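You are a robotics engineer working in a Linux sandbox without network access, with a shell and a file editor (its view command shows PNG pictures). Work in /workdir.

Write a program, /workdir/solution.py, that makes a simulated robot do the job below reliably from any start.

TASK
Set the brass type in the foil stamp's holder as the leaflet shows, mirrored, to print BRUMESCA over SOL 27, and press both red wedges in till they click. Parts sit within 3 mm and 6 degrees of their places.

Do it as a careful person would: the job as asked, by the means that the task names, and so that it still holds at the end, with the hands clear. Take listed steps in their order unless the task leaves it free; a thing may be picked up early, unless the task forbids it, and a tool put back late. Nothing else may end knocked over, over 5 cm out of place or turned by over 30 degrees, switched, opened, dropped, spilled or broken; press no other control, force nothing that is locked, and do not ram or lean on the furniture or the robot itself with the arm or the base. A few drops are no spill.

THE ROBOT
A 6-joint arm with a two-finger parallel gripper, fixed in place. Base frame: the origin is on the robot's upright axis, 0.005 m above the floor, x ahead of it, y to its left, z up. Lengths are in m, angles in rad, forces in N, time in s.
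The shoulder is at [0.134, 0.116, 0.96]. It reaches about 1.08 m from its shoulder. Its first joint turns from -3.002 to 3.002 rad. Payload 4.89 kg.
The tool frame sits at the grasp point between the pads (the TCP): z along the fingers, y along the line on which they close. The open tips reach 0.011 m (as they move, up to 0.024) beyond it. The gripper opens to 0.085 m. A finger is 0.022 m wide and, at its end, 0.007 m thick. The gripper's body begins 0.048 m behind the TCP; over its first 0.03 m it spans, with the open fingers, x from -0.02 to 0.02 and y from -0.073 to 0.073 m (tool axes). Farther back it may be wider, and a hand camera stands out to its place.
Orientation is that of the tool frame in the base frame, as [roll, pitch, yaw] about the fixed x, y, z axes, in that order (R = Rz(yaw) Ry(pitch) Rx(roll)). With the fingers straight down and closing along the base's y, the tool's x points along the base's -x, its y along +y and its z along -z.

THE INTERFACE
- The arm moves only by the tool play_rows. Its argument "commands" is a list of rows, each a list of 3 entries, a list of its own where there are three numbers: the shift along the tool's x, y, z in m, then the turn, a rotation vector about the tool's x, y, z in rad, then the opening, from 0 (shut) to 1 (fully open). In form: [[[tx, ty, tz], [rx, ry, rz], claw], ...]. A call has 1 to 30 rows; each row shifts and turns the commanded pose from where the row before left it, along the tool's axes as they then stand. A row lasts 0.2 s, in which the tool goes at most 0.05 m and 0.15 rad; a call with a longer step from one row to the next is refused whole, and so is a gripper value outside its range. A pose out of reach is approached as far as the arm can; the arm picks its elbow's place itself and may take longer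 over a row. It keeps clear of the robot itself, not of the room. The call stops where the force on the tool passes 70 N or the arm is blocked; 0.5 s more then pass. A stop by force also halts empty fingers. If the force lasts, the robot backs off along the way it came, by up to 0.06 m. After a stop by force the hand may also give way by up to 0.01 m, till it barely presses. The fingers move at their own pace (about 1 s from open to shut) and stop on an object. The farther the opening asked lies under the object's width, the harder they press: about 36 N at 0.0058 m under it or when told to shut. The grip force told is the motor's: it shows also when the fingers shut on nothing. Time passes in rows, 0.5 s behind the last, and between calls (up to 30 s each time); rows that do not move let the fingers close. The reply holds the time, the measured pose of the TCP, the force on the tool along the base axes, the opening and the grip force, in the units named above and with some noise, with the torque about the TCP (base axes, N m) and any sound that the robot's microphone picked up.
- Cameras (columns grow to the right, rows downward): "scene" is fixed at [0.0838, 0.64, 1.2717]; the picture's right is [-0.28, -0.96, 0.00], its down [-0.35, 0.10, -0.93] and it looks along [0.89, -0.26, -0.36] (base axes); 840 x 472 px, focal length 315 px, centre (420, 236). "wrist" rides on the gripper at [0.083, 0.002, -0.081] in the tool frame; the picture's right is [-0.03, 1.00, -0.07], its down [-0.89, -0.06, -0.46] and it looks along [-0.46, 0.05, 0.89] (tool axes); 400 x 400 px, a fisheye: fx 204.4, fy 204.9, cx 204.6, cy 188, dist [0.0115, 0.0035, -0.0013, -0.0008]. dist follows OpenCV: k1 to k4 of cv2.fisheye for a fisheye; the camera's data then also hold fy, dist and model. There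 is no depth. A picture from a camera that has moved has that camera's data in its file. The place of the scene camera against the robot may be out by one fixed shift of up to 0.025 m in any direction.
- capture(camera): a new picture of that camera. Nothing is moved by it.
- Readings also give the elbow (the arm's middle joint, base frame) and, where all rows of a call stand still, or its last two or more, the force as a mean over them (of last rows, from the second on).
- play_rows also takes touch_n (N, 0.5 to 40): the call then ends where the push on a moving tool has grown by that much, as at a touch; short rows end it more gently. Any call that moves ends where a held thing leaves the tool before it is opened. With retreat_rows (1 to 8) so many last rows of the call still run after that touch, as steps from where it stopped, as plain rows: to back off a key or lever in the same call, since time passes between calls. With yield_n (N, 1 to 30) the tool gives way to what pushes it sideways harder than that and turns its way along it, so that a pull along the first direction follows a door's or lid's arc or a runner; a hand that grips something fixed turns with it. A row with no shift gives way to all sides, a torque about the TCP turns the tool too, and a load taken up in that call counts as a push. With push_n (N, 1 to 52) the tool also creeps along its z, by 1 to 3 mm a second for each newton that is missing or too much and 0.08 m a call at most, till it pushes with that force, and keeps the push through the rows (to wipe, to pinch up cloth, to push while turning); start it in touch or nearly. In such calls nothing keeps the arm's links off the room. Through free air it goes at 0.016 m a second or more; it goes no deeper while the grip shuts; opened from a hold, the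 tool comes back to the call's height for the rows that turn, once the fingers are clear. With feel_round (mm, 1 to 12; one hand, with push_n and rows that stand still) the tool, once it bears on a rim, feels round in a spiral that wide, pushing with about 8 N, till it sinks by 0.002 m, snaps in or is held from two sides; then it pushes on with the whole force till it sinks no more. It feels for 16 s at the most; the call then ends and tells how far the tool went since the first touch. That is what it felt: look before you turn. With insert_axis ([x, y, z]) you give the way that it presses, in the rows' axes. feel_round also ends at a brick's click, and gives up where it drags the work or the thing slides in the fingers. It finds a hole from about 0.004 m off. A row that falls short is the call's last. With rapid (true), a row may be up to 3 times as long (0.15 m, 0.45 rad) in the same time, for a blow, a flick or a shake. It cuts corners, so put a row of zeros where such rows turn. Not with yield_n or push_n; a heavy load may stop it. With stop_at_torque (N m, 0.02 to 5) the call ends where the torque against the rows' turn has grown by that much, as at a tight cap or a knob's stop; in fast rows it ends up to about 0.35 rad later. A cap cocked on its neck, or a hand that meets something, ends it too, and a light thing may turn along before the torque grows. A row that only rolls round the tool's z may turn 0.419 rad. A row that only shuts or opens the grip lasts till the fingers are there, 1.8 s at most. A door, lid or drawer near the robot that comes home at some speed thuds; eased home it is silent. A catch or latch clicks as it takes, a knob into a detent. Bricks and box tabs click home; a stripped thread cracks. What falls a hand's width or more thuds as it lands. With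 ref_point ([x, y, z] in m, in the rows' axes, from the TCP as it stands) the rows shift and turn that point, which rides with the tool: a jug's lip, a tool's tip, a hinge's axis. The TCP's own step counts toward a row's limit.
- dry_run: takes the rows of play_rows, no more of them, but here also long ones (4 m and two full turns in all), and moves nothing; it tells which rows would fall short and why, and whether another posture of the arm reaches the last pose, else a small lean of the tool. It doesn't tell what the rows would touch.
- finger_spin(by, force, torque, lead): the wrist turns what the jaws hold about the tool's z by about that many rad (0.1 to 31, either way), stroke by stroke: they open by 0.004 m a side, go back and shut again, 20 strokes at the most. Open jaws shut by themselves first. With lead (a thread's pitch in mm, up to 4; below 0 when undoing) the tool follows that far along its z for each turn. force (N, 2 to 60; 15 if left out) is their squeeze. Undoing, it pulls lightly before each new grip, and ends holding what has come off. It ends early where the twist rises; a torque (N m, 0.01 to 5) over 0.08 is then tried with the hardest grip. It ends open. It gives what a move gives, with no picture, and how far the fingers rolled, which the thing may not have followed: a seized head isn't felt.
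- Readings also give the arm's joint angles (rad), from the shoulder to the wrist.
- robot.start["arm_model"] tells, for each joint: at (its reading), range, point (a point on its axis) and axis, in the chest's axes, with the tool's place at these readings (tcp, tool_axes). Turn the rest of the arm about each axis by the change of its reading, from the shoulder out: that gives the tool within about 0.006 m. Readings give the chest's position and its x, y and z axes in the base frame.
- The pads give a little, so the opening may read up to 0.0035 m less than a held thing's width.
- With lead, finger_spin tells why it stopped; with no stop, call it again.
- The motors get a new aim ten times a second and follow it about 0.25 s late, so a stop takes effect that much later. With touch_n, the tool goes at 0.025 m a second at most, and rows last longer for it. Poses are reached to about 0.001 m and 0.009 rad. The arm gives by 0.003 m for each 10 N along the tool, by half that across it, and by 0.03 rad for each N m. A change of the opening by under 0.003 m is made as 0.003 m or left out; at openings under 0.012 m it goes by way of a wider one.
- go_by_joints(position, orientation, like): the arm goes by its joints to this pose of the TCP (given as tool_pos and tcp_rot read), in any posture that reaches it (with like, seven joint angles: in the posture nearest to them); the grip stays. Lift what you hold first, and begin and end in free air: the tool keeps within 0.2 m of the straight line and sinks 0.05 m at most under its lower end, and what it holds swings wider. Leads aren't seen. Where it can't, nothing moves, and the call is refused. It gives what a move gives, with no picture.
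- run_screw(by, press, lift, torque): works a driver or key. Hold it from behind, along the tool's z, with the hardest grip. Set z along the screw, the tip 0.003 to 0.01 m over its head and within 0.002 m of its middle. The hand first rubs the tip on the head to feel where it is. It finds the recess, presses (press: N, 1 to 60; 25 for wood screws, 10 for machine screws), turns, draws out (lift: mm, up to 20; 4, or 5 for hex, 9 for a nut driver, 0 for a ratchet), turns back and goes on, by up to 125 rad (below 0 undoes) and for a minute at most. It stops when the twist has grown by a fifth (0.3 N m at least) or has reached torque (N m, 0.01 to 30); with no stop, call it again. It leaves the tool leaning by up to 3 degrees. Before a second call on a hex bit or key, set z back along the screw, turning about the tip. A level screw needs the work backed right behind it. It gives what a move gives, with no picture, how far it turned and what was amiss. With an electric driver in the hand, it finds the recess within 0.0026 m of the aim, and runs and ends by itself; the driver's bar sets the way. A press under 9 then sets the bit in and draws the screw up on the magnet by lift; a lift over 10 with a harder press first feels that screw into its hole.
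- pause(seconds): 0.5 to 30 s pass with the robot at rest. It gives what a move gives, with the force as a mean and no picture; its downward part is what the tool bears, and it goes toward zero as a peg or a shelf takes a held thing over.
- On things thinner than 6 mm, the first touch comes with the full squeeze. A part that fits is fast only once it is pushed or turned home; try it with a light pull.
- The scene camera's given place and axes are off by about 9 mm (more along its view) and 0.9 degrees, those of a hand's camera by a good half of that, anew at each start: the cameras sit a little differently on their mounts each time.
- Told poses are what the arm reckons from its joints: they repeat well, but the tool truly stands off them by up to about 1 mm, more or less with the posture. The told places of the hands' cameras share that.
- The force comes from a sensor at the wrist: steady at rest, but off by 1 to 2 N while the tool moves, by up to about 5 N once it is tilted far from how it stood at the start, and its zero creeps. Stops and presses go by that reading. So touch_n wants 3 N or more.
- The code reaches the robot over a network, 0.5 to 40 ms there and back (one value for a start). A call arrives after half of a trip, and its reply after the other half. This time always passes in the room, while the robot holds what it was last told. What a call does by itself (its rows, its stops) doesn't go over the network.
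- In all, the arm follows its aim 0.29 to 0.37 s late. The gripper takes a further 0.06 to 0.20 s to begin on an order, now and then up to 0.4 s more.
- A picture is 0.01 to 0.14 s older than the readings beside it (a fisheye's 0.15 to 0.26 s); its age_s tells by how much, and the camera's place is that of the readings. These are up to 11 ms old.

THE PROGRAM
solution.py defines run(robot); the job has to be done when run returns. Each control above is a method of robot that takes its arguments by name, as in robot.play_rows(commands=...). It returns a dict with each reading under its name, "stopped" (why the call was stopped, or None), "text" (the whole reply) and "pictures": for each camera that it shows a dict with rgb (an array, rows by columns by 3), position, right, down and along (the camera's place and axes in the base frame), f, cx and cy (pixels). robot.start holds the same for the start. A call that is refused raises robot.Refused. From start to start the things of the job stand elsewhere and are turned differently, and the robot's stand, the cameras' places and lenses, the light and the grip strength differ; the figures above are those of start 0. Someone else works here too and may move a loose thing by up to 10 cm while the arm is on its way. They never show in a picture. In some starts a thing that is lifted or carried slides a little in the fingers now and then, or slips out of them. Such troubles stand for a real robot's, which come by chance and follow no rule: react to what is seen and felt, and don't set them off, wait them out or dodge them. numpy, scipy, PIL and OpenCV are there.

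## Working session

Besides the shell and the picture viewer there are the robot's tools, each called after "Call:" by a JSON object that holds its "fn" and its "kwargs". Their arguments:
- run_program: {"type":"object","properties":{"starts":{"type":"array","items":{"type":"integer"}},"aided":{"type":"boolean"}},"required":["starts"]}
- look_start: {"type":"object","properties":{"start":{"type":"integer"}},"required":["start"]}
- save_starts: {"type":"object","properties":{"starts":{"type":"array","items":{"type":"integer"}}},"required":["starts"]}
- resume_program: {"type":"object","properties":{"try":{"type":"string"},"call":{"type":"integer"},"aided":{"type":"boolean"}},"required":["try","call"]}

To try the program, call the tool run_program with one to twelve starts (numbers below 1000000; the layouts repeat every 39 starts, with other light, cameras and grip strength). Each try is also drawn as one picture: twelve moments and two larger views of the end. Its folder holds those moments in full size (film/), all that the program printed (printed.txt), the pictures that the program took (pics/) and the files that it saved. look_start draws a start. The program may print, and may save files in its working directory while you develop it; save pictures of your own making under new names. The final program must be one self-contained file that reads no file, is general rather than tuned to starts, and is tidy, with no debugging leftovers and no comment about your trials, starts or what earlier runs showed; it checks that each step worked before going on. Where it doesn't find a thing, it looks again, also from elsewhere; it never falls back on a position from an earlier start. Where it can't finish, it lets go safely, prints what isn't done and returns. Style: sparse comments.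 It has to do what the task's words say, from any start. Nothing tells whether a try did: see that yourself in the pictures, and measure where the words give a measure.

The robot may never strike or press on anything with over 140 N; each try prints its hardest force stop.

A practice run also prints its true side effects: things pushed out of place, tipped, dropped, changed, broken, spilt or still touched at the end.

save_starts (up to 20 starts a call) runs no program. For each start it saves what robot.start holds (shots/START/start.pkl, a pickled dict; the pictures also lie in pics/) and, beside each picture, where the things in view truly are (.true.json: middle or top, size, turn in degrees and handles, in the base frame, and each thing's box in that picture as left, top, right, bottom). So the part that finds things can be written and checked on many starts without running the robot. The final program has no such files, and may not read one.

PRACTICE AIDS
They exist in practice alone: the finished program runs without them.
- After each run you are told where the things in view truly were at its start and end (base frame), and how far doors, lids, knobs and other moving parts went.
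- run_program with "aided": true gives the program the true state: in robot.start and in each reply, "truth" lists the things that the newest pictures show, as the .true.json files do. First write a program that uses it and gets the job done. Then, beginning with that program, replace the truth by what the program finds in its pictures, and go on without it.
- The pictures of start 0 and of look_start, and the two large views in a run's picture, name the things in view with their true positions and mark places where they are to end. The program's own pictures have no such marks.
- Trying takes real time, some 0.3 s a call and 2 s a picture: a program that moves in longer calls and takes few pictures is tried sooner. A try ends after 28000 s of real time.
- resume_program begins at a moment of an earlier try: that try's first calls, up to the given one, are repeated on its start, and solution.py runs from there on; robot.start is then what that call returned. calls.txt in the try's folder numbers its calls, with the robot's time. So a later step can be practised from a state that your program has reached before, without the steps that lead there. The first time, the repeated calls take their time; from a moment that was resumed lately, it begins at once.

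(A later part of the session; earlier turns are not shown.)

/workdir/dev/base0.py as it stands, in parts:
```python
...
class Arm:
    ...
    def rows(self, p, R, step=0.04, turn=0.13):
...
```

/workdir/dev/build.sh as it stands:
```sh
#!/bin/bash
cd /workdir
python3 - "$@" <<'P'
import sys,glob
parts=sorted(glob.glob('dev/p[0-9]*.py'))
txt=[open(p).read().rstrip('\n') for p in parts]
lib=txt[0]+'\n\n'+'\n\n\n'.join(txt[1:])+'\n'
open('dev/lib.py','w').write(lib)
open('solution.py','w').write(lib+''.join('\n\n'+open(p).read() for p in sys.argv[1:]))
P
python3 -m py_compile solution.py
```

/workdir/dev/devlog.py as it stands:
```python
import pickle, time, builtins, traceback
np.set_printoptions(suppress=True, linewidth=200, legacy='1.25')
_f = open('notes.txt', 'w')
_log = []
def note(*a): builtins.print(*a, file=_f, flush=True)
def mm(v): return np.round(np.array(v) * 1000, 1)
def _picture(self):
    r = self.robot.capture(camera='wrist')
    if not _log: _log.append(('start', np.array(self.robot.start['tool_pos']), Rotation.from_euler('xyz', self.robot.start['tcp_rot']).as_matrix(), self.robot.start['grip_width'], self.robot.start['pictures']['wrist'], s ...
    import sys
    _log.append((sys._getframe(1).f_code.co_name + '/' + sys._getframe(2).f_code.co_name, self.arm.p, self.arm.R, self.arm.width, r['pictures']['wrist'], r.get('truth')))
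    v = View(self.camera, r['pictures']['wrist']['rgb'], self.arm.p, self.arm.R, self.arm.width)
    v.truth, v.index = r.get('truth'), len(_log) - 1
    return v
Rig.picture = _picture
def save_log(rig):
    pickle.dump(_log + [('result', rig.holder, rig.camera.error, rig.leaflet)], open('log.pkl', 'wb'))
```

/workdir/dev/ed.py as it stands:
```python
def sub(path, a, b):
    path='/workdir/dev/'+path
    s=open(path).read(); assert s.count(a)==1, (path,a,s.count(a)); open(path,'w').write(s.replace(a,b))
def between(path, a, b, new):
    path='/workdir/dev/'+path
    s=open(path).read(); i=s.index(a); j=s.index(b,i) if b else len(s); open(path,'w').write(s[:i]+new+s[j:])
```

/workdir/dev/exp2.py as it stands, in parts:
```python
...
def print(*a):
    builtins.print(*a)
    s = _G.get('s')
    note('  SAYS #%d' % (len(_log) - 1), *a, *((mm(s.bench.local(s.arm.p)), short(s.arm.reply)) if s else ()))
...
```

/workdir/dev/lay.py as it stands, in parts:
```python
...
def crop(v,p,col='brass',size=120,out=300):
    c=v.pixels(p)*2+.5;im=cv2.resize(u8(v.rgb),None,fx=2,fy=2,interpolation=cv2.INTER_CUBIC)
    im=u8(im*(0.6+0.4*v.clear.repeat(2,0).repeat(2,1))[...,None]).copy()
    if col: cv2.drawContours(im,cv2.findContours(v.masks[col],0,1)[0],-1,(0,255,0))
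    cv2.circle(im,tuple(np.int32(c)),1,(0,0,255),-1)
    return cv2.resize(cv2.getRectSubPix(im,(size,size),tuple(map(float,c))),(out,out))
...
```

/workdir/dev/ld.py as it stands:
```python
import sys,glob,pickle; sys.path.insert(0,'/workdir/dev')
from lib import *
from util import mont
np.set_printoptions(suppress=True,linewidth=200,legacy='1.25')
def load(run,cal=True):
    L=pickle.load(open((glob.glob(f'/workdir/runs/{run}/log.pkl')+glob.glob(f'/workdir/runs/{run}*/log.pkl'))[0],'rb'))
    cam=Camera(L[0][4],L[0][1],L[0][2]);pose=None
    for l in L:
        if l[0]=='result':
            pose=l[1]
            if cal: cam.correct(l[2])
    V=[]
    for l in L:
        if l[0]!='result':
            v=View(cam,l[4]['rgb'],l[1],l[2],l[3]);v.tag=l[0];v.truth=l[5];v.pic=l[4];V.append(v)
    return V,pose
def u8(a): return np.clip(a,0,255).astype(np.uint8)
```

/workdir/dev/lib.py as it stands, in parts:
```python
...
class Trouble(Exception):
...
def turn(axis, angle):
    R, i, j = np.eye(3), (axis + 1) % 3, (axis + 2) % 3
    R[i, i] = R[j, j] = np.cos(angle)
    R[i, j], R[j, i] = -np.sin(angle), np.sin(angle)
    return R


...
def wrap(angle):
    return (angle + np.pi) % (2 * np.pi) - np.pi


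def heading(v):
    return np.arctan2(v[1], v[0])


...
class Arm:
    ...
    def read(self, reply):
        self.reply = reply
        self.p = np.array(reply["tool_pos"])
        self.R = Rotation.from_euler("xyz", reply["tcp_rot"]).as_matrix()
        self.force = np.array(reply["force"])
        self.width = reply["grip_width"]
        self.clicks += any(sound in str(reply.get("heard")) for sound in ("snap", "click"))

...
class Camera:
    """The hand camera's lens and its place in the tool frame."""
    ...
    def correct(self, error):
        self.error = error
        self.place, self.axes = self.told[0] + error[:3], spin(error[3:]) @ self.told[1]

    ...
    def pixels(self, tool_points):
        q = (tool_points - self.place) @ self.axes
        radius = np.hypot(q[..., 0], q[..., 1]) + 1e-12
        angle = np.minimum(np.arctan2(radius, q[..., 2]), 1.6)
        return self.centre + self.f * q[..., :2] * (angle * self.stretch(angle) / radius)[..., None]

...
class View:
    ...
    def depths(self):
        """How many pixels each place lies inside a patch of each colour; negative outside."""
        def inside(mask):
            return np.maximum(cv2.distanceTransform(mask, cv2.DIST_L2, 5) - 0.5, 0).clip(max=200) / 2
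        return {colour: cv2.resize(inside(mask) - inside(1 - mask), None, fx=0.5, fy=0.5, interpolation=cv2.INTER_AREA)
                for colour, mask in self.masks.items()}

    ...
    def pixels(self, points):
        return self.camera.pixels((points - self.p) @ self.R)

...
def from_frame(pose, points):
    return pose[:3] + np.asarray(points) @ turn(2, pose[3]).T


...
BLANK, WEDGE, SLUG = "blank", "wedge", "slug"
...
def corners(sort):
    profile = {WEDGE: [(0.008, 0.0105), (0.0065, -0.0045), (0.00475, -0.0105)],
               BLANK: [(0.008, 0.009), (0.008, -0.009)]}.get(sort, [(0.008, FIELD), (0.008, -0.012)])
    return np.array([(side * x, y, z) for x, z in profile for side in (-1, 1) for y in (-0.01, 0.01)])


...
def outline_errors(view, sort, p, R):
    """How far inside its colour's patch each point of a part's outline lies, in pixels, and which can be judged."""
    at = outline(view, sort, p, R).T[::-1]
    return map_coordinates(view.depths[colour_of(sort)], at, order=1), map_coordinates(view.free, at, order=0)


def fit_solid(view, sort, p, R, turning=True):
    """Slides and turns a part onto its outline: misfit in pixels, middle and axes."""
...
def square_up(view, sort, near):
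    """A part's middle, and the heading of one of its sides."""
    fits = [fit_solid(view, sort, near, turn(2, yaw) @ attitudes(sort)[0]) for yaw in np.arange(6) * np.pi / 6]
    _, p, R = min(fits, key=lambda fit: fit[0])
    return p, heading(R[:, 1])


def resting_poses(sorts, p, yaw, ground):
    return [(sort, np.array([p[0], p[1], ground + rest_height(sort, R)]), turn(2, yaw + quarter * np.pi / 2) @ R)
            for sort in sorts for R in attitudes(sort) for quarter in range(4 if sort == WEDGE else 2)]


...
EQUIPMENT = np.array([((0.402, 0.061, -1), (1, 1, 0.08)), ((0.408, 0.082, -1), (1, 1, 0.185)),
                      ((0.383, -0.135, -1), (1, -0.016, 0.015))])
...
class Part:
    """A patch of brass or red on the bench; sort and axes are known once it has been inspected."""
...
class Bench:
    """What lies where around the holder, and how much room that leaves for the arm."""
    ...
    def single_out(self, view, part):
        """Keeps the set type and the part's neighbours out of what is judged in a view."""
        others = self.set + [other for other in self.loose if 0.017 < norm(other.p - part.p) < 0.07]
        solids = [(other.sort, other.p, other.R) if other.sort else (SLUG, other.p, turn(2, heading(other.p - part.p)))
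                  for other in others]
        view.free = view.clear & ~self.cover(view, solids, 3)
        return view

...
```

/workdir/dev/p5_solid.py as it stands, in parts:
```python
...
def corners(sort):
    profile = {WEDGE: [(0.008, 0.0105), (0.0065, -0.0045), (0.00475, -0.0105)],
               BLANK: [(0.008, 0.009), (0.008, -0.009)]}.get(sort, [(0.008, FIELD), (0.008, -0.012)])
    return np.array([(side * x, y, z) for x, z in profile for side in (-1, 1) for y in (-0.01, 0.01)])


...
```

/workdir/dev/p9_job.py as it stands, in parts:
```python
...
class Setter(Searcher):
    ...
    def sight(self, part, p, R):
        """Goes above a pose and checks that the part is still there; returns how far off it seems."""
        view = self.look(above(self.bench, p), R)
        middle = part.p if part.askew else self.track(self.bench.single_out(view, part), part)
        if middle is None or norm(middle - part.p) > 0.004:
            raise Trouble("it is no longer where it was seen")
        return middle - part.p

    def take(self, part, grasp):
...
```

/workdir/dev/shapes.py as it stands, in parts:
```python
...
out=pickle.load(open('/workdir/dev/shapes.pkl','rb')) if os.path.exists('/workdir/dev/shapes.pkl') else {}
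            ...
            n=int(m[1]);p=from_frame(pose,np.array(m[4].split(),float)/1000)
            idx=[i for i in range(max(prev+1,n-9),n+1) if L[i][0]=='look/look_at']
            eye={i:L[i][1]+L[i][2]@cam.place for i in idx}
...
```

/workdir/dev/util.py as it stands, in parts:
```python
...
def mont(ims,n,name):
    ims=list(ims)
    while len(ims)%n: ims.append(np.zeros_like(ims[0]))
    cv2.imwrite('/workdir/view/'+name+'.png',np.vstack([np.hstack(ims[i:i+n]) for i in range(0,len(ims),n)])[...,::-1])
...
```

View /workdir/view/a.png

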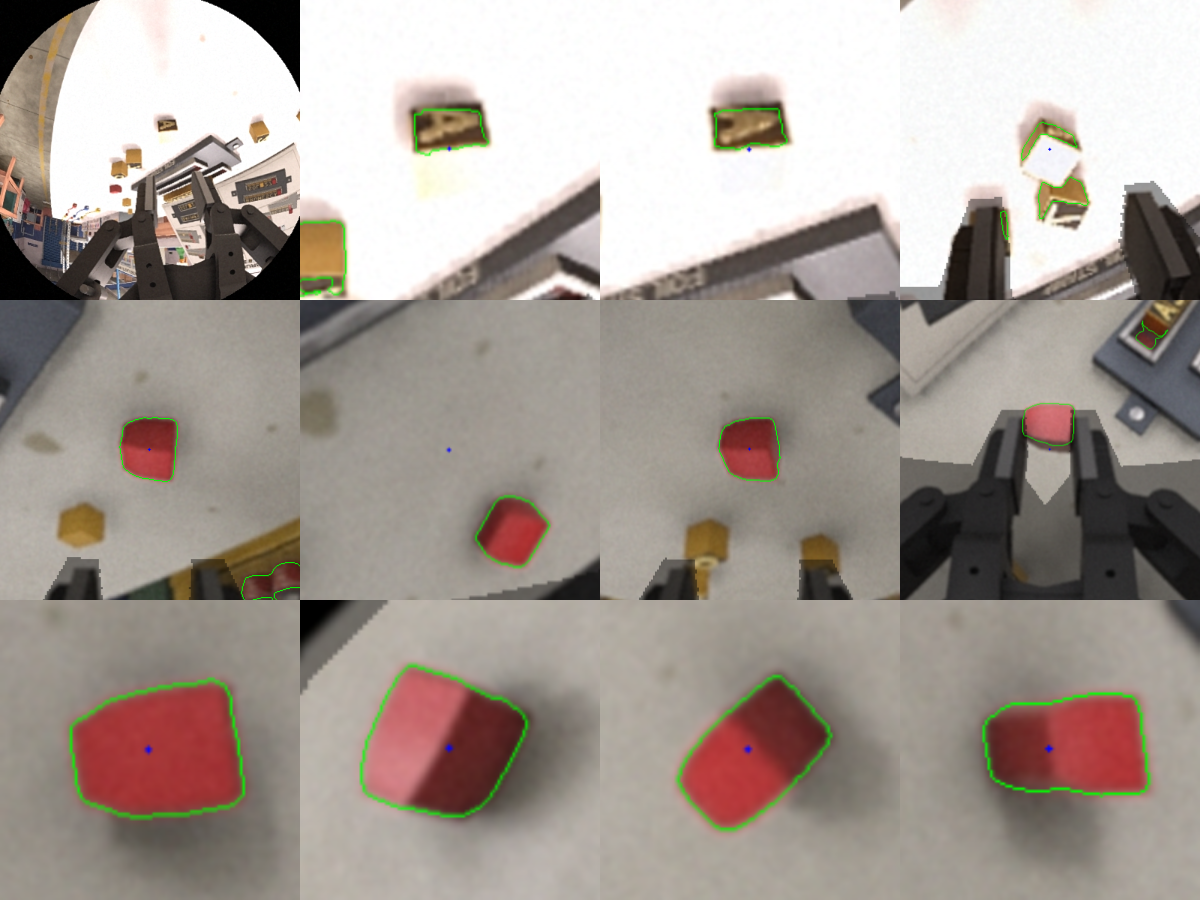

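```bash
cd /workdir && ./py - <<'E'
from ed import *
sub('p9_job.py','''        if middle is None or norm(middle - part.p) > 0.004:
            raise Trouble("it is no longer where it was seen")
        return middle - part.p
''','''        if middle is not None and norm(middle - part.p) < 0.004:
            return middle - part.p
        # Glare can hide a part from this one pose, so a second attempt goes by the closer look alone.
        if not part.failures:
            raise Trouble("it is no longer where it was seen")
        return np.zeros(3)
''')
from lay import *
V,pose=load('027_start37');ims=[]
for idx in ((63,64,65,66),(69,70,71,72)):
    b=from_frame(pose,[-0.1685,0.03,0.009])
    idx=[i for i in idx if V[i].tag=='look/look_at']
    p,yaw=square_up(V[idx[0]],WEDGE,b);P=resting_poses([WEDGE],p,yaw,pose[2])
    F=[[fit_solid(V[i],*q) for q in P] for i in idx]
    print(idx,np.degrees(yaw-pose[3]).round());print(np.array([[f[0] for f in r] for r in F]).round(2))
    if idx[0]==69:
        for i,r in zip(idx,F):
            k=8+np.argmin([F[0][8+j][0] for j in range(4)])
            im=crop(V[i],b,'red',100,500);c=V[i].pixels(b)
            for q in V[i].pixels(r[k][1]+corners(WEDGE)@r[k][2].T): cv2.circle(im,tuple(np.int32((q-c)*10+250)),4,(0,0,255),-1)
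            ims.append(im)
mont(ims,2,'a')
E
```

```text
[64, 65, 66] 231.0
[[0.55 0.43 0.54 0.5  1.18 0.87 1.18 0.87 1.15 1.25 1.71 1.12 1.55 0.88 1.55 0.88]
 [0.71 0.47 0.58 0.76 0.58 1.36 0.58 1.36 0.8  1.26 0.54 1.11 0.66 1.27 0.66 1.27]
 [0.38 0.23 0.37 0.53 1.79 0.21 1.79 0.21 1.27 0.49 1.36 0.47 1.39 0.32 1.39 0.32]]
[69, 70, 71, 72] 218.0
[[1.35 1.35 1.41 1.26 0.65 1.37 0.65 1.37 1.24 1.35 0.93 1.39 1.13 1.35 1.13 1.35]
 [0.69 0.61 0.59 0.8  0.53 1.36 0.53 1.36 0.71 1.4  0.45 1.22 0.53 1.39 0.53 1.39]
 [1.76 1.54 1.52 1.37 0.62 1.68 0.62 1.68 1.19 1.83 0.55 1.56 0.97 1.64 0.97 1.64]
 [1.76 1.55 1.7  1.33 0.42 1.41 0.42 1.41 1.03 1.84 0.53 1.6  0.94 1.31 0.94 1.31]]
```

View /workdir/view/a.png

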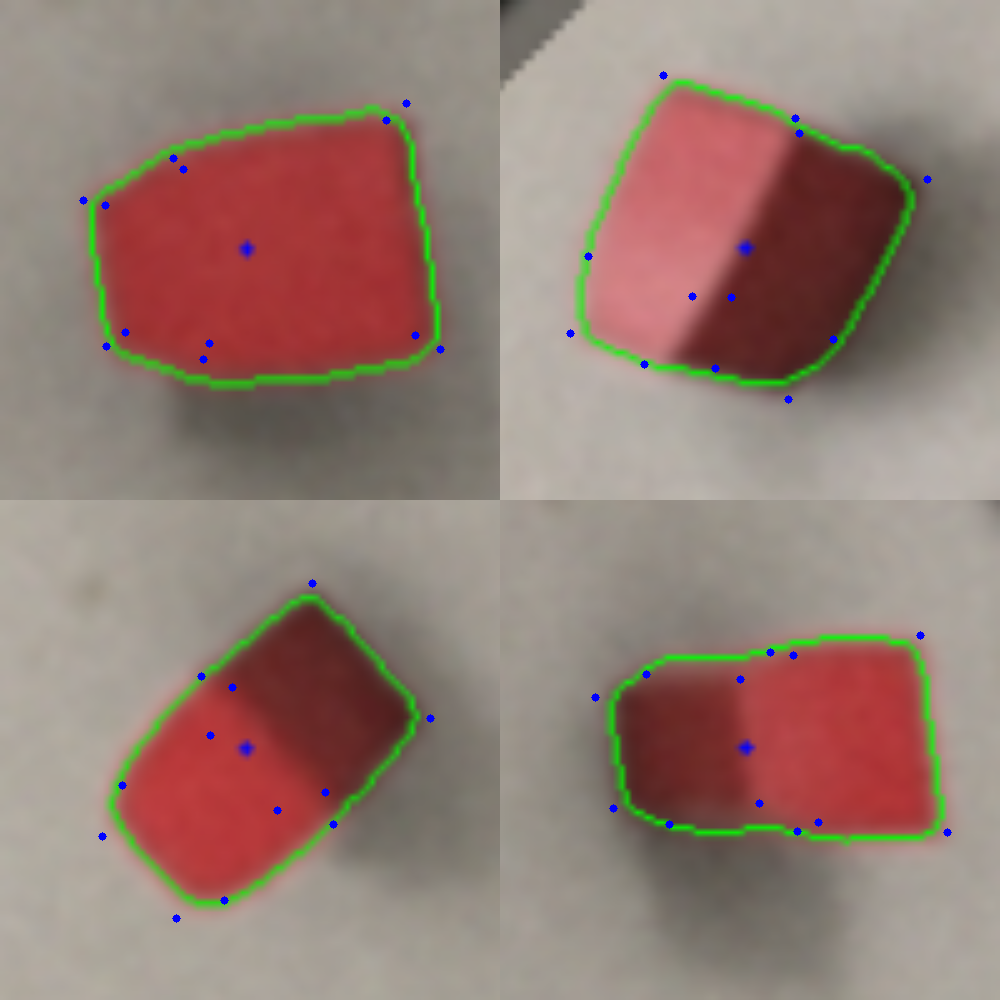

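```bash
cd /workdir && ./py dev/shapes.py >/dev/null; cat > dev/wedgefit.py <<'E'
from lay import *
import lib
from scipy.optimize import least_squares
S=pickle.load(open('/workdir/dev/shapes.pkl','rb'));cases=[]
class Lite:
    def __init__(s,v): s.camera,s.p,s.R,s.free,s.eye=v.camera,v.p,v.R,v.free,v.eye; s.depths={'red':v.depths['red'].astype(np.float32)}
    pixels=View.pixels
for name,cs in S.items():
    cam=None
    for said,t,pose,L0,err,vs,n,truth in cs:
        if 'wedge' not in t['name'] or t['foot_top_z'][0]>pose[2]+0.003: continue
        if cam is None: cam=Camera(L0[4],L0[1],L0[2]);cam.correct(err)
        V=[View(cam,v[3],*v[:3]) for v in vs]
        b=Bench(None,pose,None);c=np.array(t['centre'])
        for o in truth:
            if o['name'].endswith(('slug','wedge')) and norm(np.array(o['centre'])-c)>0.005: b.loose.append(Part('brass',np.array(o['centre']),None))
        part=Part('brass',c,None)
        cases.append((name,n,t,pose,[Lite(b.single_out(v,part)) for v in V]))
    if cam: cam.rays=cam.field=None
del S
def model(x):
    a,b,zb,c,y,top,bot=np.array(x[:7])/1000
    C=np.array([(s*w,yy,z) for w,z in ((a,top),(b,zb),(c,bot)) for s in (-1,1) for yy in (-y,y)])
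    lib.corners=lambda sort:C
def evaluate(show=True):
    res=[]
    for name,n,t,pose,V in cases:
        c=np.array(t['centre']);p,yaw=square_up(V[0],WEDGE,np.array([*c[:2],pose[2]+.009]))
        P=resting_poses([WEDGE],p,yaw,pose[2]);F=[[fit_solid(v,*q) for q in P] for v in V]
        M=np.array([[f[0] for f in r] for r in F]);rows=[0]
        for q in (0,np.pi/2):
            A=turn(2,yaw+q);cand=[i for i in range(1,len(F)) if abs((V[i].eye-c)@A[:,0])>abs((V[i].eye-c)@A[:,1])]
            if cand: rows.append(min(cand,key=lambda i:M[i].min()))
        m=M[rows];mid=np.array([[f[1] for f in F[i]] for i in rows]);w=np.maximum(m.min(1),.3)**-2
        sc=norm(mid-np.average(mid,axis=0,weights=w),axis=2);cost=w@(m+200*np.minimum(sc,.004))/w.sum()
        ok=[]
        for _,_,R in P:
            tilt=np.degrees(np.arccos(np.clip(R[2,2],-1,1)))
            ok.append(abs(tilt-t['tilt'])<3.5 and (abs(wrap((heading(R[:,0])-np.radians(t['yaw']))*(1 if t['tilt'] in range(80,88) else 2)))<0.7))
        ok=np.array(ok)
        if ok.any():
            k=np.flatnonzero(ok)[cost[ok].argmin()]
            res.append((t['tilt'],cost[~ok].min()-cost[k],cost[k],name,n,[(V[i],F[i][k]) for i in rows]))
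    for tl in sorted(set(r[0] for r in res)):
        r=[x for x in res if x[0]==tl];print(tl,len(r),'cost %.3f'%np.median([x[2] for x in r]),'margin med %.3f'%np.median([x[1] for x in r]),np.sort([x[1] for x in r])[:8].round(2),flush=True)
    return res
x0=np.array([8,6.5,-4.5,4.75,10,10.5,-10.5]);model(x0)
res=evaluate()
obs=[[v,f[1],f[2]] for r in res for v,f in r[5] if f[0]<0.7 or r[0]==90]
def resid(x):
    model(np.r_[x[:4],x0[4:]]);out=[]
    for v,p,R in obs:
        e,seen=outline_errors(v,WEDGE,p,R);out.append((e-np.median(e[seen]))*seen)
    return np.concatenate(out)
x=x0[:4]
for _ in range(4):
    x=least_squares(resid,x,loss='soft_l1',f_scale=.5,diff_step=.01,max_nfev=5).x;model(np.r_[x,x0[4:]]);print(x.round(2),flush=True)
    for o in obs: o[1:]=fit_solid(o[0],WEDGE,*o[1:])[1:]
evaluate()
E
timeout 570 ./py dev/wedgefit.py
```

```text
0 63 cost 0.399 margin med 0.673 [0.51 0.52 0.53 0.53 0.54 0.54 0.54 0.56]
84 128 cost 0.770 margin med -0.260 [-0.57 -0.43 -0.42 -0.41 -0.39 -0.39 -0.39 -0.39]
90 4 cost 0.547 margin med 0.130 [-0.02  0.12  0.14  0.16]
180 2 cost 0.693 margin med 0.187 [0.17 0.2 ]
[ 8.01  7.85 -4.04  4.71]
[ 8.03  8.23 -4.57  4.73]
[ 7.99  8.43 -5.24  4.75]
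[ 7.94  8.54 -5.52  4.79]
0 63 cost 0.475 margin med 0.196 [0.03 0.04 0.06 0.1  0.1  0.12 0.12 0.12]
84 128 cost 0.639 margin med -0.145 [-0.45 -0.42 -0.42 -0.4  -0.4  -0.39 -0.39 -0.38]
90 4 cost 0.494 margin med 0.140 [0.11 0.11 0.17 0.26]
180 2 cost 0.815 margin med -0.042 [-0.07 -0.02]
```

```bash
cd /workdir && ./py - <<'E'
s=open('dev/wedgefit.py').read()
s=s.replace("        ok=np.array(ok)\n","        ok=np.array(ok)\n        if t['tilt']==84:\n            D_.append(int(round(np.degrees(wrap(heading(P[cost.argmin()][2][:,2])-np.radians(t['yaw'])))/90)%4))\n            ok=np.array([i<4 and abs(wrap(2*(heading(q[2][:,0])-np.radians(t['yaw']))))<.7 for i,q in enumerate(P)])\n            H_.append(abs(np.diff(cost[ok]))[0] if ok.any() else 9)\n")
s=s.replace("    res=[]\n","    res=[];D_=[];H_=[]\n").replace("    return res","    print(Counter(D_),np.median(H_),np.sort(H_)[:10].round(2))\n    return res")
s=s.replace("res=evaluate()\n","res=evaluate()\nif len(sys.argv)<2: sys.exit()\n")
open('dev/wedgefit.py','w').write(s)
E
timeout 570 ./py dev/wedgefit.py
```

```text
0 63 cost 0.399 margin med 0.673 [0.51 0.52 0.53 0.53 0.54 0.54 0.54 0.56]
84 128 cost 0.513 margin med 0.143 [-0.04 -0.01 -0.   -0.   -0.    0.    0.    0.01]
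90 4 cost 0.547 margin med 0.130 [-0.02  0.12  0.14  0.16]
180 2 cost 0.693 margin med 0.187 [0.17 0.2 ]
Counter({2: 119, 3: 5, 0: 4}) 0.26136801820129324 [0.07 0.07 0.07 0.08 0.08 0.09 0.09 0.09 0.09 0.1 ]
```

```bash
cd /workdir && ./py - <<'E'
s=open('dev/wedgefit.py').read()
s=s.replace("model(np.r_[x[:4],x0[4:]]);out=[]","model(np.r_[x[:5],x[5],-x[5]]);out=[]").replace("x=x0[:4]","x=x0[:6]").replace("model(np.r_[x,x0[4:]])","model(np.r_[x,-x[5]])").replace("f[0]<0.7","f[0]<0.8")
open('dev/wedgefit.py','w').write(s)
E
timeout 570 ./py dev/wedgefit.py 1
```

```text
0 63 cost 0.399 margin med 0.673 [0.51 0.52 0.53 0.53 0.54 0.54 0.54 0.56]
84 128 cost 0.513 margin med 0.143 [-0.04 -0.01 -0.   -0.   -0.    0.    0.    0.01]
90 4 cost 0.547 margin med 0.130 [-0.02  0.12  0.14  0.16]
180 2 cost 0.693 margin med 0.187 [0.17 0.2 ]
Counter({2: 119, 3: 5, 0: 4}) 0.26136801820129324 [0.07 0.07 0.07 0.08 0.08 0.09 0.09 0.09 0.09 0.1 ]
[ 7.51  7.43 -2.09  4.22  9.45  9.84]
[ 7.4   7.58 -1.87  4.01  9.28  9.65]
[ 7.4   7.61 -2.27  3.78  9.25  9.65]
[ 7.42  7.63 -2.54  3.52  9.24  9.7 ]
0 63 cost 0.610 margin med 0.336 [0.09 0.12 0.16 0.18 0.19 0.2  0.2  0.22]
84 128 cost 0.707 margin med 0.076 [-0.22 -0.15 -0.11 -0.1  -0.09 -0.09 -0.06 -0.06]
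90 4 cost 0.647 margin med 0.274 [0.18 0.26 0.29 0.3 ]
180 2 cost 0.714 margin med -0.077 [-0.08 -0.08]
Counter({2: 99, 3: 22, 0: 5, 1: 2}) 0.22088106906260885 [0.   0.01 0.01 0.01 0.01 0.02 0.02 0.02 0.03 0.03]
```

```bash
cd /workdir && ./py - <<'E'
s=open('dev/wedgefit.py').read()
s=s.replace("model(np.r_[x[:5],x[5],-x[5]]);out=[]","model(np.r_[x[:4],x0[4:]]);out=[]").replace("x=x0[:6]","x=x0[:4]").replace("model(np.r_[x,-x[5]])","model(np.r_[x,x0[4:]])").replace("(e-np.median(e[seen]))","(e-.4*np.median(e[seen]))")
open('dev/wedgefit.py','w').write(s)
E
time timeout 570 ./py dev/wedgefit.py 1
```

```text
0 63 cost 0.399 margin med 0.673 [0.51 0.52 0.53 0.53 0.54 0.54 0.54 0.56]
84 128 cost 0.513 margin med 0.143 [-0.04 -0.01 -0.   -0.   -0.    0.    0.    0.01]
90 4 cost 0.547 margin med 0.130 [-0.02  0.12  0.14  0.16]
180 2 cost 0.693 margin med 0.187 [0.17 0.2 ]
Counter({2: 119, 3: 5, 0: 4}) 0.26136801820129324 [0.07 0.07 0.07 0.08 0.08 0.09 0.09 0.09 0.09 0.1 ]
[ 7.91  7.86 -2.18  4.27]
[ 7.94  7.98 -2.1   4.06]
[ 7.96  7.98 -2.08  3.93]
[ 7.97  7.96 -2.15  3.82]
0 63 cost 0.346 margin med 0.563 [0.22 0.34 0.35 0.36 0.39 0.42 0.43 0.44]
84 128 cost 0.387 margin med 0.297 [0.05 0.06 0.06 0.08 0.08 0.08 0.08 0.09]
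90 4 cost 0.417 margin med 0.352 [0.28 0.32 0.38 0.47]
180 2 cost 0.754 margin med 0.224 [0.16 0.29]
Counter({2: 124, 0: 4}) 0.36639764400830027 [0.07 0.08 0.1  0.11 0.12 0.12 0.12 0.12 0.13 0.14]
real	3m5.499s
user	3m4.344s
sys	0m2.356s
```

```bash
cd /workdir && ./py - <<'E'
from ed import *
sub('p5_solid.py','[(0.008, 0.0105), (0.0065, -0.0045), (0.00475, -0.0105)]','[(0.008, 0.0105), (0.008, -0.002), (0.004, -0.0105)]')
E
dev/build.sh dev/devlog.py dev/exp2.py; du -sh runs dev; df -h /workdir | tail -1
```

```text
4.7G	runs
646M	dev
/dev/vda        252G  6.8G   75G   9% /
```

Call:
{"fn": "run_program", "kwargs": {"starts": [34,33,37,25,6], "aided": true}}

```text
start 34: the program ran to its end; ended at 886 s after 523 calls; force stops 0; side effects: none; picture: runs/028_start34/film.png
truly, at the start (base frame, m): letter b slug middle [0.379, 0.478, 0.746], turned 55.0 degrees; letter r slug middle [0.212, 0.595, 0.746], turned 55.0 degrees; letter u slug middle [0.675, 0.56, 0.746], turned 144.0 degrees; letter m slug middle [0.132, 0.504, 0.746], turned -130.0 degrees; letter e slug middle [0.59, 0.52, 0.746], turned 126.0 degrees; letter s slug middle [0.203, 0.699, 0.746], turned 25.0 degrees; letter c slug middle [0.492, 0.492, 0.746], turned -2.0 degrees; letter a slug middle [0.594, 0.583, 0.746], turned 138.0 degrees; letter s slug middle [0.457, 0.713, 0.746], turned 162.0 degrees; letter o slug middle [0.453, 0.535, 0.746], turned 58.0 degrees; letter l slug middle [0.072, 0.766, 0.746], turned -9.0 degrees; blank slug middle [0.771, 0.704, 0.743], turned -66.0 degrees; figure two slug middle [0.281, 0.646, 0.746], turned -123.0 degrees; figure seven slug middle [0.41, 0.538, 0.746], turned -160.0 degrees; locking wedge middle [0.552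, 0.565, 0.742], turned 62.0 degrees; locking wedge middle [0.592, 0.665, 0.742], turned 172.0 degrees
truly, at the end (base frame, m): letter b slug middle [0.5, 0.67, 0.758], turned -3.0 degrees; letter r slug middle [0.484, 0.671, 0.758], turned -3.0 degrees; letter u slug middle [0.468, 0.672, 0.758], turned -3.0 degrees; letter m slug middle [0.452, 0.673, 0.758], turned -3.0 degrees; letter e slug middle [0.435, 0.674, 0.758], turned -3.0 degrees; letter s slug middle [0.481, 0.617, 0.758], turned 177.0 degrees; letter c slug middle [0.403, 0.675, 0.758], turned -3.0 degrees; letter a slug middle [0.386, 0.677, 0.758], turned -3.0 degrees; letter s slug middle [0.419, 0.674, 0.758], turned 177.0 degrees; letter o slug middle [0.465, 0.618, 0.758], turned 177.0 degrees; letter l slug middle [0.449, 0.619, 0.758], turned -3.0 degrees; blank slug middle [0.432, 0.62, 0.755], turned -3.0 degrees; figure two slug middle [0.416, 0.621, 0.758], turned -3.0 degrees; figure seven slug middle [0.4, 0.622, 0.758], turned -3.0 degrees; locking wedge middle [0.37, 0.677, 0.756], turned -3.0 degrees; locking wedge middle [0.383, 0.623, 0.756], turned 177.0 degrees
B: it has slipped out of the fingers
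B: it is no longer where it was seen
Both lines are set and locked.

start 33: the program ran to its end; ended at 835 s after 471 calls; force stops 0; side effects: none; picture: runs/028_start33/film.png
truly, at the start (base frame, m): letter b slug middle [0.181, 0.626, 0.751], turned -74.0 degrees; letter r slug middle [0.785, 0.716, 0.751], turned -116.0 degrees; letter u slug middle [0.642, 0.572, 0.751], turned -65.0 degrees; letter m slug middle [0.13, 0.625, 0.751], turned 94.0 degrees; letter e slug middle [0.178, 0.818, 0.751], turned 55.0 degrees; letter s slug middle [0.599, 0.503, 0.751], turned -109.0 degrees; letter c slug middle [0.574, 0.568, 0.751], turned 60.0 degrees; letter a slug middle [0.541, 0.519, 0.751], turned 23.0 degrees; letter s slug middle [0.289, 0.644, 0.751], turned 163.0 degrees; letter o slug middle [0.082, 0.734, 0.751], turned 1.0 degrees; letter l slug middle [0.114, 0.585, 0.751], turned -55.0 degrees; blank slug middle [0.47, 0.623, 0.749], turned -165.0 degrees; figure two slug middle [0.676, 0.476, 0.751], turned 174.0 degrees; figure seven slug middle [0.158, 0.669, 0.751], turned -174.0 degrees; locking wedge middle [0.418, 0.63, 0.748], turned 173.0 degrees; locking wedge middle [0.151, 0.866, 0.748], turned -89.0 degrees
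truly, at the end (base frame, m): letter b slug middle [0.476, 0.716, 0.763], turned -6.0 degrees; letter r slug middle [0.46, 0.718, 0.763], turned -6.0 degrees; letter u slug middle [0.444, 0.719, 0.763], turned -6.0 degrees; letter m slug middle [0.428, 0.721, 0.763], turned -6.0 degrees; letter e slug middle [0.412, 0.723, 0.763], turned -6.0 degrees; letter s slug middle [0.396, 0.725, 0.763], turned -6.0 degrees; letter c slug middle [0.379, 0.727, 0.763], turned -6.0 degrees; letter a slug middle [0.363, 0.728, 0.763], turned -6.0 degrees; letter s slug middle [0.454, 0.664, 0.763], turned 174.0 degrees; letter o slug middle [0.438, 0.666, 0.763], turned 174.0 degrees; letter l slug middle [0.422, 0.668, 0.763], turned -6.0 degrees; blank slug middle [0.406, 0.67, 0.761], turned -6.0 degrees; figure two slug middle [0.39, 0.671, 0.763], turned -6.0 degrees; figure seven slug middle [0.373, 0.673, 0.763], turned -6.0 degrees; locking wedge middle [0.347, 0.73, 0.762], turned -6.0 degrees; locking wedge middle [0.357, 0.674, 0.762], turned -6.0 degrees
C: it did not lift
wedge: it has slipped out of the fingers
Both lines are set and locked.

start 37: the program ran to its end; ended at 1030 s after 604 calls; force stops 0; side effects: none; picture: runs/028_start37/film.png
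truly, at the start (base frame, m): letter b slug middle [0.629, -0.333, 0.753], turned 33.0 degrees; letter r slug middle [0.656, -0.057, 0.753], turned 21.0 degrees; letter u slug middle [0.494, -0.343, 0.753], turned -29.0 degrees; letter m slug middle [0.696, -0.483, 0.753], turned -144.0 degrees; letter e slug middle [0.725, 0.147, 0.753], turned -139.0 degrees; letter s slug middle [0.719, -0.021, 0.753], turned 29.0 degrees; letter c slug middle [0.672, 0.021, 0.753], turned -90.0 degrees; letter a slug middle [0.559, -0.196, 0.753], turned -164.0 degrees; letter s slug middle [0.77, 0.051, 0.753], turned 46.0 degrees; letter o slug middle [0.84, 0.041, 0.753], turned 136.0 degrees; letter l slug middle [0.499, -0.285, 0.753], turned -66.0 degrees; blank slug middle [0.624, -0.094, 0.75], turned -50.0 degrees; figure two slug middle [0.704, -0.361, 0.753], turned 102.0 degrees; figure seven slug middle [0.73, -0.261, 0.753], turned -62.0 degrees; locking wedge middle [0.755, -0.232, 0.749], turned 141.0 degrees; locking wedge middle [0.823, -0.155, 0.749], turned 153.0 degrees
truly, at the end (base frame, m): letter b slug middle [0.699, -0.241, 0.765], turned -122.0 degrees; letter r slug middle [0.708, -0.228, 0.765], turned -122.0 degrees; letter u slug middle [0.716, -0.214, 0.765], turned -122.0 degrees; letter m slug middle [0.725, -0.201, 0.765], turned -122.0 degrees; letter e slug middle [0.734, -0.187, 0.765], turned -122.0 degrees; letter s slug middle [0.742, -0.174, 0.765], turned 58.0 degrees; letter c slug middle [0.751, -0.16, 0.765], turned -122.0 degrees; letter a slug middle [0.76, -0.146, 0.765], turned -122.0 degrees; letter s slug middle [0.662, -0.199, 0.765], turned 58.0 degrees; letter o slug middle [0.67, -0.185, 0.765], turned -122.0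 degrees; letter l slug middle [0.68, -0.172, 0.765], turned -122.0 degrees; blank slug middle [0.688, -0.158, 0.762], turned 58.0 degrees; figure two slug middle [0.697, -0.145, 0.765], turned -122.0 degrees; figure seven slug middle [0.705, -0.131, 0.765], turned -122.0 degrees; locking wedge middle [0.769, -0.132, 0.764], turned 57.0 degrees; locking wedge middle [0.715, -0.117, 0.764], turned -122.0 degrees
M: the fingers did not close on it squarely
E: it has slipped out of the fingers
wedge: it did not lift
wedge: the fingers did not close on it squarely
wedge: the fingers did not close on it squarely
wedge: it has slipped out of the fingers
L: it has slipped out of the fingers
L: it has slipped out of the fingers
7: it has slipped out of the fingers
wedge: it has slipped out of the fingers
Both lines are set and locked.

start 25: the program ran to its end; ended at 814 s after 476 calls; force stops 0; side effects: none; picture: runs/028_start25/film.png
truly, at the start (base frame, m): letter b slug middle [0.573, 0.504, 0.752], turned 65.0 degrees; letter r slug middle [0.858, 0.379, 0.752], turned 7.0 degrees; letter u slug middle [0.547, 0.271, 0.752], turned 51.0 degrees; letter m slug middle [0.455, 0.371, 0.752], turned 85.0 degrees; letter e slug middle [0.43, 0.424, 0.752], turned 15.0 degrees; letter s slug middle [0.742, 0.264, 0.752], turned 96.0 degrees; letter c slug middle [0.381, 0.644, 0.752], turned -48.0 degrees; letter a slug middle [0.624, 0.516, 0.752], turned -128.0 degrees; letter s slug middle [0.5, 0.457, 0.752], turned 46.0 degrees; letter o slug middle [0.589, 0.328, 0.752], turned 37.0 degrees; letter l slug middle [0.562, 0.774, 0.752], turned -151.0 degrees; blank slug middle [0.674, 0.51, 0.749], turned 74.0 degrees; figure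 two slug middle [0.815, 0.405, 0.752], turned 100.0 degrees; figure seven slug middle [0.823, 0.26, 0.752], turned -91.0 degrees; locking wedge middle [0.805, 0.185, 0.748], turned 165.0 degrees; locking wedge middle [0.473, 0.531, 0.748], turned 137.0 degrees
truly, at the end (base frame, m): letter b slug middle [0.745, 0.381, 0.764], turned -40.0 degrees; letter r slug middle [0.734, 0.392, 0.764], turned -40.0 degrees; letter u slug middle [0.721, 0.403, 0.764], turned -40.0 degrees; letter m slug middle [0.709, 0.413, 0.764], turned -40.0 degrees; letter e slug middle [0.697, 0.424, 0.764], turned -40.0 degrees; letter s slug middle [0.684, 0.434, 0.764], turned 140.0 degrees; letter c slug middle [0.671, 0.445, 0.764], turned -40.0 degrees; letter a slug middle [0.659, 0.456, 0.764], turned -40.0 degrees; letter s slug middle [0.698, 0.351, 0.764], turned 140.0 degrees; letter o slug middle [0.686, 0.361, 0.764], turned 140.0 degrees; letter l slug middle [0.674, 0.372, 0.764], turned -40.0 degrees; blank slug middle [0.662, 0.382, 0.761], turned 140.0 degrees; figure two slug middle [0.649, 0.393, 0.764], turned -40.0 degrees; figure seven slug middle [0.636, 0.403, 0.764], turned -40.0 degrees; locking wedge middle [0.624, 0.414, 0.763], turned -40.0 degrees; locking wedge middle [0.647, 0.466, 0.763], turned -40.0 degrees
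R: it is no longer where it was seen
L: it did not lift
L: it did not lift
Both lines are set and locked.

start 6: the program ran to its end; ended at 709 s after 430 calls; force stops 0; side effects: none; picture: runs/028_start6/film.png
truly, at the start (base frame, m): letter b slug middle [0.731, 0.007, 0.76], turned -9.0 degrees; letter r slug middle [0.619, -0.276, 0.76], turned 97.0 degrees; letter u slug middle [0.802, -0.755, 0.76], turned -79.0 degrees; letter m slug middle [0.672, -0.363, 0.76], turned 14.0 degrees; letter e slug middle [0.611, -0.325, 0.76], turned -164.0 degrees; letter s slug middle [0.573, -0.342, 0.76], turned 49.0 degrees; letter c slug middle [0.699, -0.304, 0.76], turned -179.0 degrees; letter a slug middle [0.559, -0.513, 0.76], turned -130.0 degrees; letter s slug middle [0.672, -0.59, 0.76], turned -100.0 degrees; letter o slug middle [0.57, -0.429, 0.76], turned -114.0 degrees; letter l slug middle [0.868, -0.636, 0.76], turned -127.0 degrees; blank slug middle [0.643, -0.443, 0.758], turned 13.0 degrees; figure two slug middle [0.851, -0.109, 0.76], turned -73.0 degrees; figure seven slug middle [0.643, -0.082, 0.76], turned 8.0 degrees; locking wedge middle [0.603, -0.092, 0.756], turned 149.0 degrees; locking wedge middle [0.805, -0.581, 0.756], turned 82.0 degrees
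truly, at the end (base frame, m): letter b slug middle [0.777, -0.427, 0.772], turned -96.0 degrees; letter u slug middle [0.802, -0.755, 0.76], turned -79.0 degrees; letter m slug middle [0.602, -0.412, 0.76], turned 18.0 degrees; letter e slug middle [0.611, -0.325, 0.76], turned -164.0 degrees; letter s slug middle [0.573, -0.342, 0.76], turned 49.0 degrees; letter c slug middle [0.699, -0.304, 0.76], turned -179.0 degrees; letter a slug middle [0.559, -0.513, 0.76], turned -130.0 degrees; letter s slug middle [0.672, -0.59, 0.76], turned -100.0 degrees; letter o slug middle [0.57, -0.429, 0.76], turned -114.0 degrees; letter l slug middle [0.868, -0.636, 0.76], turned -127.0 degrees; blank slug middle [0.639, -0.467, 0.759], turned -32.0 degrees; locking wedge middle [0.603, -0.092, 0.756], turned 149.0 degrees; locking wedge middle [0.805, -0.581, 0.756], turned 82.0 degrees; yellow plug middle [0.684, -0.755, 0.756], turned -96.0 degrees; blue plug middle [0.637, -0.753, 0.756], turned -96.0 degrees; figure four slug middle [0.729, -0.587, 0.76], turned 154.0 degrees
U: the fingers met something on the way down
U: the fingers met something on the way down
U: the fingers met something on the way down
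U: the fingers met something on the way down
U: the fingers met something on the way down
U: the fingers met something on the way down
U: the fingers met something on the way down
U: the fingers met something on the way down
U: the fingers met something on the way down
U: the fingers met something on the way down
U: the fingers met something on the way down
Not done: the fingers met something on the way down.
Still to set: U, M, E, S, C, A, wedge, S, O, L, blank, 2, 7, wedge
Wedges still to press: 2
```

```bash
cd /workdir && head -48 runs/028_start6/notes.txt | cut -c1-175; grep -B4 "squarely" runs/028_start37/notes.txt | cut -c1-175
```

```text
holder [ 0.7573 -0.3583  0.7477 -1.6767] [-0.0016 -0.0018  0.0018 -0.0023  0.0005  0.0018] [-86.  125.5   0. ]
  SURVEY #16 (-0.02, 0.21) 18
== 0 B 55.4
  inspect #17 B  [-360.8  -64.8   12. ] [0. 0. 1.] [('letter b slug', [-0.1, 0.4, -0.3], 0)] 18
  take [-0.19  0.55  0.78 -0.    0.    0.04]  skew 0.0 w 20.0 20.0 room 13.4 grip 20.0
  insert #19 seat [[-4.7, 0.5, -0.4]] 
== 1 R 86.7
  inspect #21 R  [ -67.6 -146.4   12. ] [0. 0. 1.] [('letter r slug', [-0.2, 0.4, -0.3], 0)] 17
  take [-0.68  0.51  0.78 -0.    0.   -0.76]  skew 0.0 w 20.0 20.0 room 13.4 grip 18.5
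  insert #23 seat [[-3.0, 0.3, -0.2]] 
== 2 U 116.3
  inspect #25 U  [388.7  86.7  12. ] [0. 0. 1.] [('letter u slug', [0.4, 1.0, -0.3], 0)] 16
  take [-0.84  0.8   0.77 -0.87 -0.32  2.67] ROUGH skew 0.0 w 20.0 31.2 room 0.4 grip 0.3
  SAYS #26 U: the fingers met something on the way down [370.4  79.6  75.7] 129.3 f[0.3, 1.2, -3.0] w0.0312 stopped in row 4: the force on the tool changed by as much as was a
== 2 U 132.6
  inspect #28 U  [388.8  86.7  12. ] [0. 0. 1.] [('letter u slug', [0.4, 0.9, -0.3], 0)] 16
  take [-0.83  0.8   0.77 -0.96 -0.37  2.69] ROUGH skew 0.0 w 20.0 31.2 room -0.7 grip 0.0
  SAYS #29 U: the fingers met something on the way down [369.7  79.4  83.1] 142.8 f[0.3, -1.8, -1.3] w0.0312 stopped in row 4: the force on the tool changed by as much as was 
== 2 U 146.3
  inspect #31 U  [388.5  86.3  12. ] [0. 0. 1.] [('letter u slug', [0.0, 1.3, -0.3], 0)] 16
  take [-0.83  0.8   0.78 -0.96 -0.38  2.69] ROUGH skew 0.0 w 20.0 31.2 room -0.1 grip 0.1
  SAYS #32 U: the fingers met something on the way down [369.8  79.5  77.8] 158.9 f[0.2, 1.3, -1.8] w0.0312 stopped in row 4: the force on the tool changed by as much as was a
== 2 U 162.4
  inspect #34 U  [388.5  86.6  12. ] [0. 0. 1.] [('letter u slug', [0.4, 1.2, -0.3], 0)] 16
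  take [-0.84  0.8   0.78 -0.87 -0.33  2.65] ROUGH skew 0.0 w 20.0 31.2 room 1.1 grip 0.2
  SAYS #35 U: the fingers met something on the way down [370.4  79.7  83.7] 172.0 f[0.6, -1.0, -0.7] w0.0312 stopped in row 3: the force on the tool changed by as much as was 
== 2 U 175.3
  inspect #37 U  [388.9  86.6  12. ] [0. 0. 1.] [('letter u slug', [0.3, 0.9, -0.3], 0)] 16
  take [-0.84  0.8   0.77 -0.87 -0.32  2.67] ROUGH skew 0.0 w 20.0 31.2 room 0.4 grip 2.8
  SAYS #38 U: the fingers met something on the way down [371.4  71.7  80.5] 186.5 f[-5.2, -0.6, 0.9] w0.0312 stopped in row 4: the force on the tool changed by as much as was 
== 2 U 189.8
  inspect #40 U  [388.8  86.6  12. ] [0. 0. 1.] [('letter u slug', [0.3, 1.0, -0.3], 0)] 16
  take [-0.84  0.8   0.77 -0.87 -0.33  2.66] ROUGH skew 0.0 w 20.0 30.8 room 0.4 grip 0.1
  SAYS #41 U: the fingers met something on the way down [370.4  79.9  80.1] 202.3 f[0.0, 1.5, -2.3] w0.0308 stopped in row 4: the force on the tool changed by as much as was a
== 2 U 205.6
  inspect #45 blank  [  96.2 -104.9    9. ] [0. 0. 1.] [('blank slug', [-0.2, 0.1, -1.3], 0)] 16
  inspect #46 U  [389.2  86.4  12. ] [0. 0. 1.] [('letter u slug', [0.1, 0.6, -0.3], 0)] 16
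  take [-0.84  0.8   0.77 -0.87 -0.33  2.66] ROUGH skew 0.0 w 20.0 30.8 room 0.3 grip 0.1
  SAYS #47 U: the fingers met something on the way down [370.5  79.4  84.2] 227.0 f[0.4, -1.6, -0.2] w0.0308 stopped in row 4: the force on the tool changed by as much as was 
== 2 U 230.3
  SURVEY #54 (0.04, 0.19) 16
  inspect #55 2  [-258.5   67.    12. ] [0. 0. 1.] [('figure two slug', [0.2, 0.7, -0.3], 0)] 16
  inspect #56 U  [389.   86.1  12. ] [0. 0. 1.] [('letter u slug', [-0.3, 0.8, -0.3], 0)] 16
  take [-0.85  0.81  0.78 -0.78 -0.27  2.64] ROUGH skew 0.0 w 20.0 32.0 room -0.3 grip 2.6
  SAYS #57 U: the fingers met something on the way down [372.4  72.3  81.9] 259.3 f[-5.5, -0.7, 0.6] w0.032 stopped in row 3: the force on the tool changed by as much as was a
== 2 U 262.6
  SURVEY #64 (0.04, 0.19) 16
  inspect #65 U  [389.   86.4  12. ] [0. 0. 1.] [('letter u slug', [0.0, 0.7, -0.3], 0)] 16
  insert #27 seat [[-3.5, 0.4, -0.2]] 
== 3 M 153.3
  inspect #29 M  [271.2 151.9  12. ] [0. 0. 1.] [('letter m slug', [-0.6, 0.6, 0.5], 0)] 15
  take [-0.81  0.69  0.78 -0.    0.    1.45]  skew 0.0 w 20.0 31.3 room 13.4 grip 0.0
  SAYS #30 M: the fingers did not close on it squarely [265.8 153.6  36.5] 169.6 f[0.1, -0.7, 0.6] w0.0313 
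--
== 8 wedge 402.3
  inspect #71 wedge  [27.2 67.7  8.2] [-1.   0.   0.1] [('locking wedge', [-1.0, -0.0, 0.7], 84)] 10
    track #72 [-0.4  1.9  0. ]
  take [-0.51  0.62  0.78 -0.    0.   -0.13]  skew 0.0 w 20.0 30.7 room 3.1 grip 0.1
  SAYS #72 wedge: the fingers did not close on it squarely [27.4 69.8 39.8] 418.2 f[0.1, -0.1, -0.1] w0.0307 
== 8 wedge 421.2
  inspect #76 wedge  [27.5 68.1  8.2] [-1.   0.   0.1] [('locking wedge', [0.1, -0.5, 0.7], 84)] 10
    track #77 [ 0.9 -1.4  0. ]
  take [-0.5   0.63  0.78 -0.    0.   -2.72] ROUGH skew 0.58 w 20.0 38.9 room 3.3 grip 0.1
  SAYS #77 wedge: the fingers did not close on it squarely [25.2 72.2 39.4] 441.2 f[0.1, -0.3, 0.4] w0.0389 
```

```bash
cd /workdir && ./py - <<'E'
from lay import *
V,pose=load('028_start6')
a=from_frame(pose,[0.3887,0.0867,0.012]);ims=[]
for i in (11,25,26,28,29,38):
    im=cv2.resize(u8(V[i].rgb),None,fx=1.3,fy=1.3).copy()
    for lo,hi in EQUIPMENT[:2]:
        lo=np.maximum(lo,[0,-1,0]);hi=np.minimum(hi,[0.5,0.25,1])
        C=np.array(list(product(*zip(lo,hi))))
        for u in C:
            for w in C:
                if (u!=w).sum()==1: cv2.polylines(im,[np.int32(V[i].pixels(from_frame(pose,np.linspace(u,w,12)))*1.3)],False,(255,0,0))
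    ims.append(im)
mont(ims,3,'a')
E
ls runs/028_start6/film
```

```text
00_0s.png
01_25s.png
02_64s.png
03_89s.png
04_120s.png
05_155s.png
06_226s.png
07_283s.png
08_357s.png
09_447s.png
10_632s.png
11_709s.png
```

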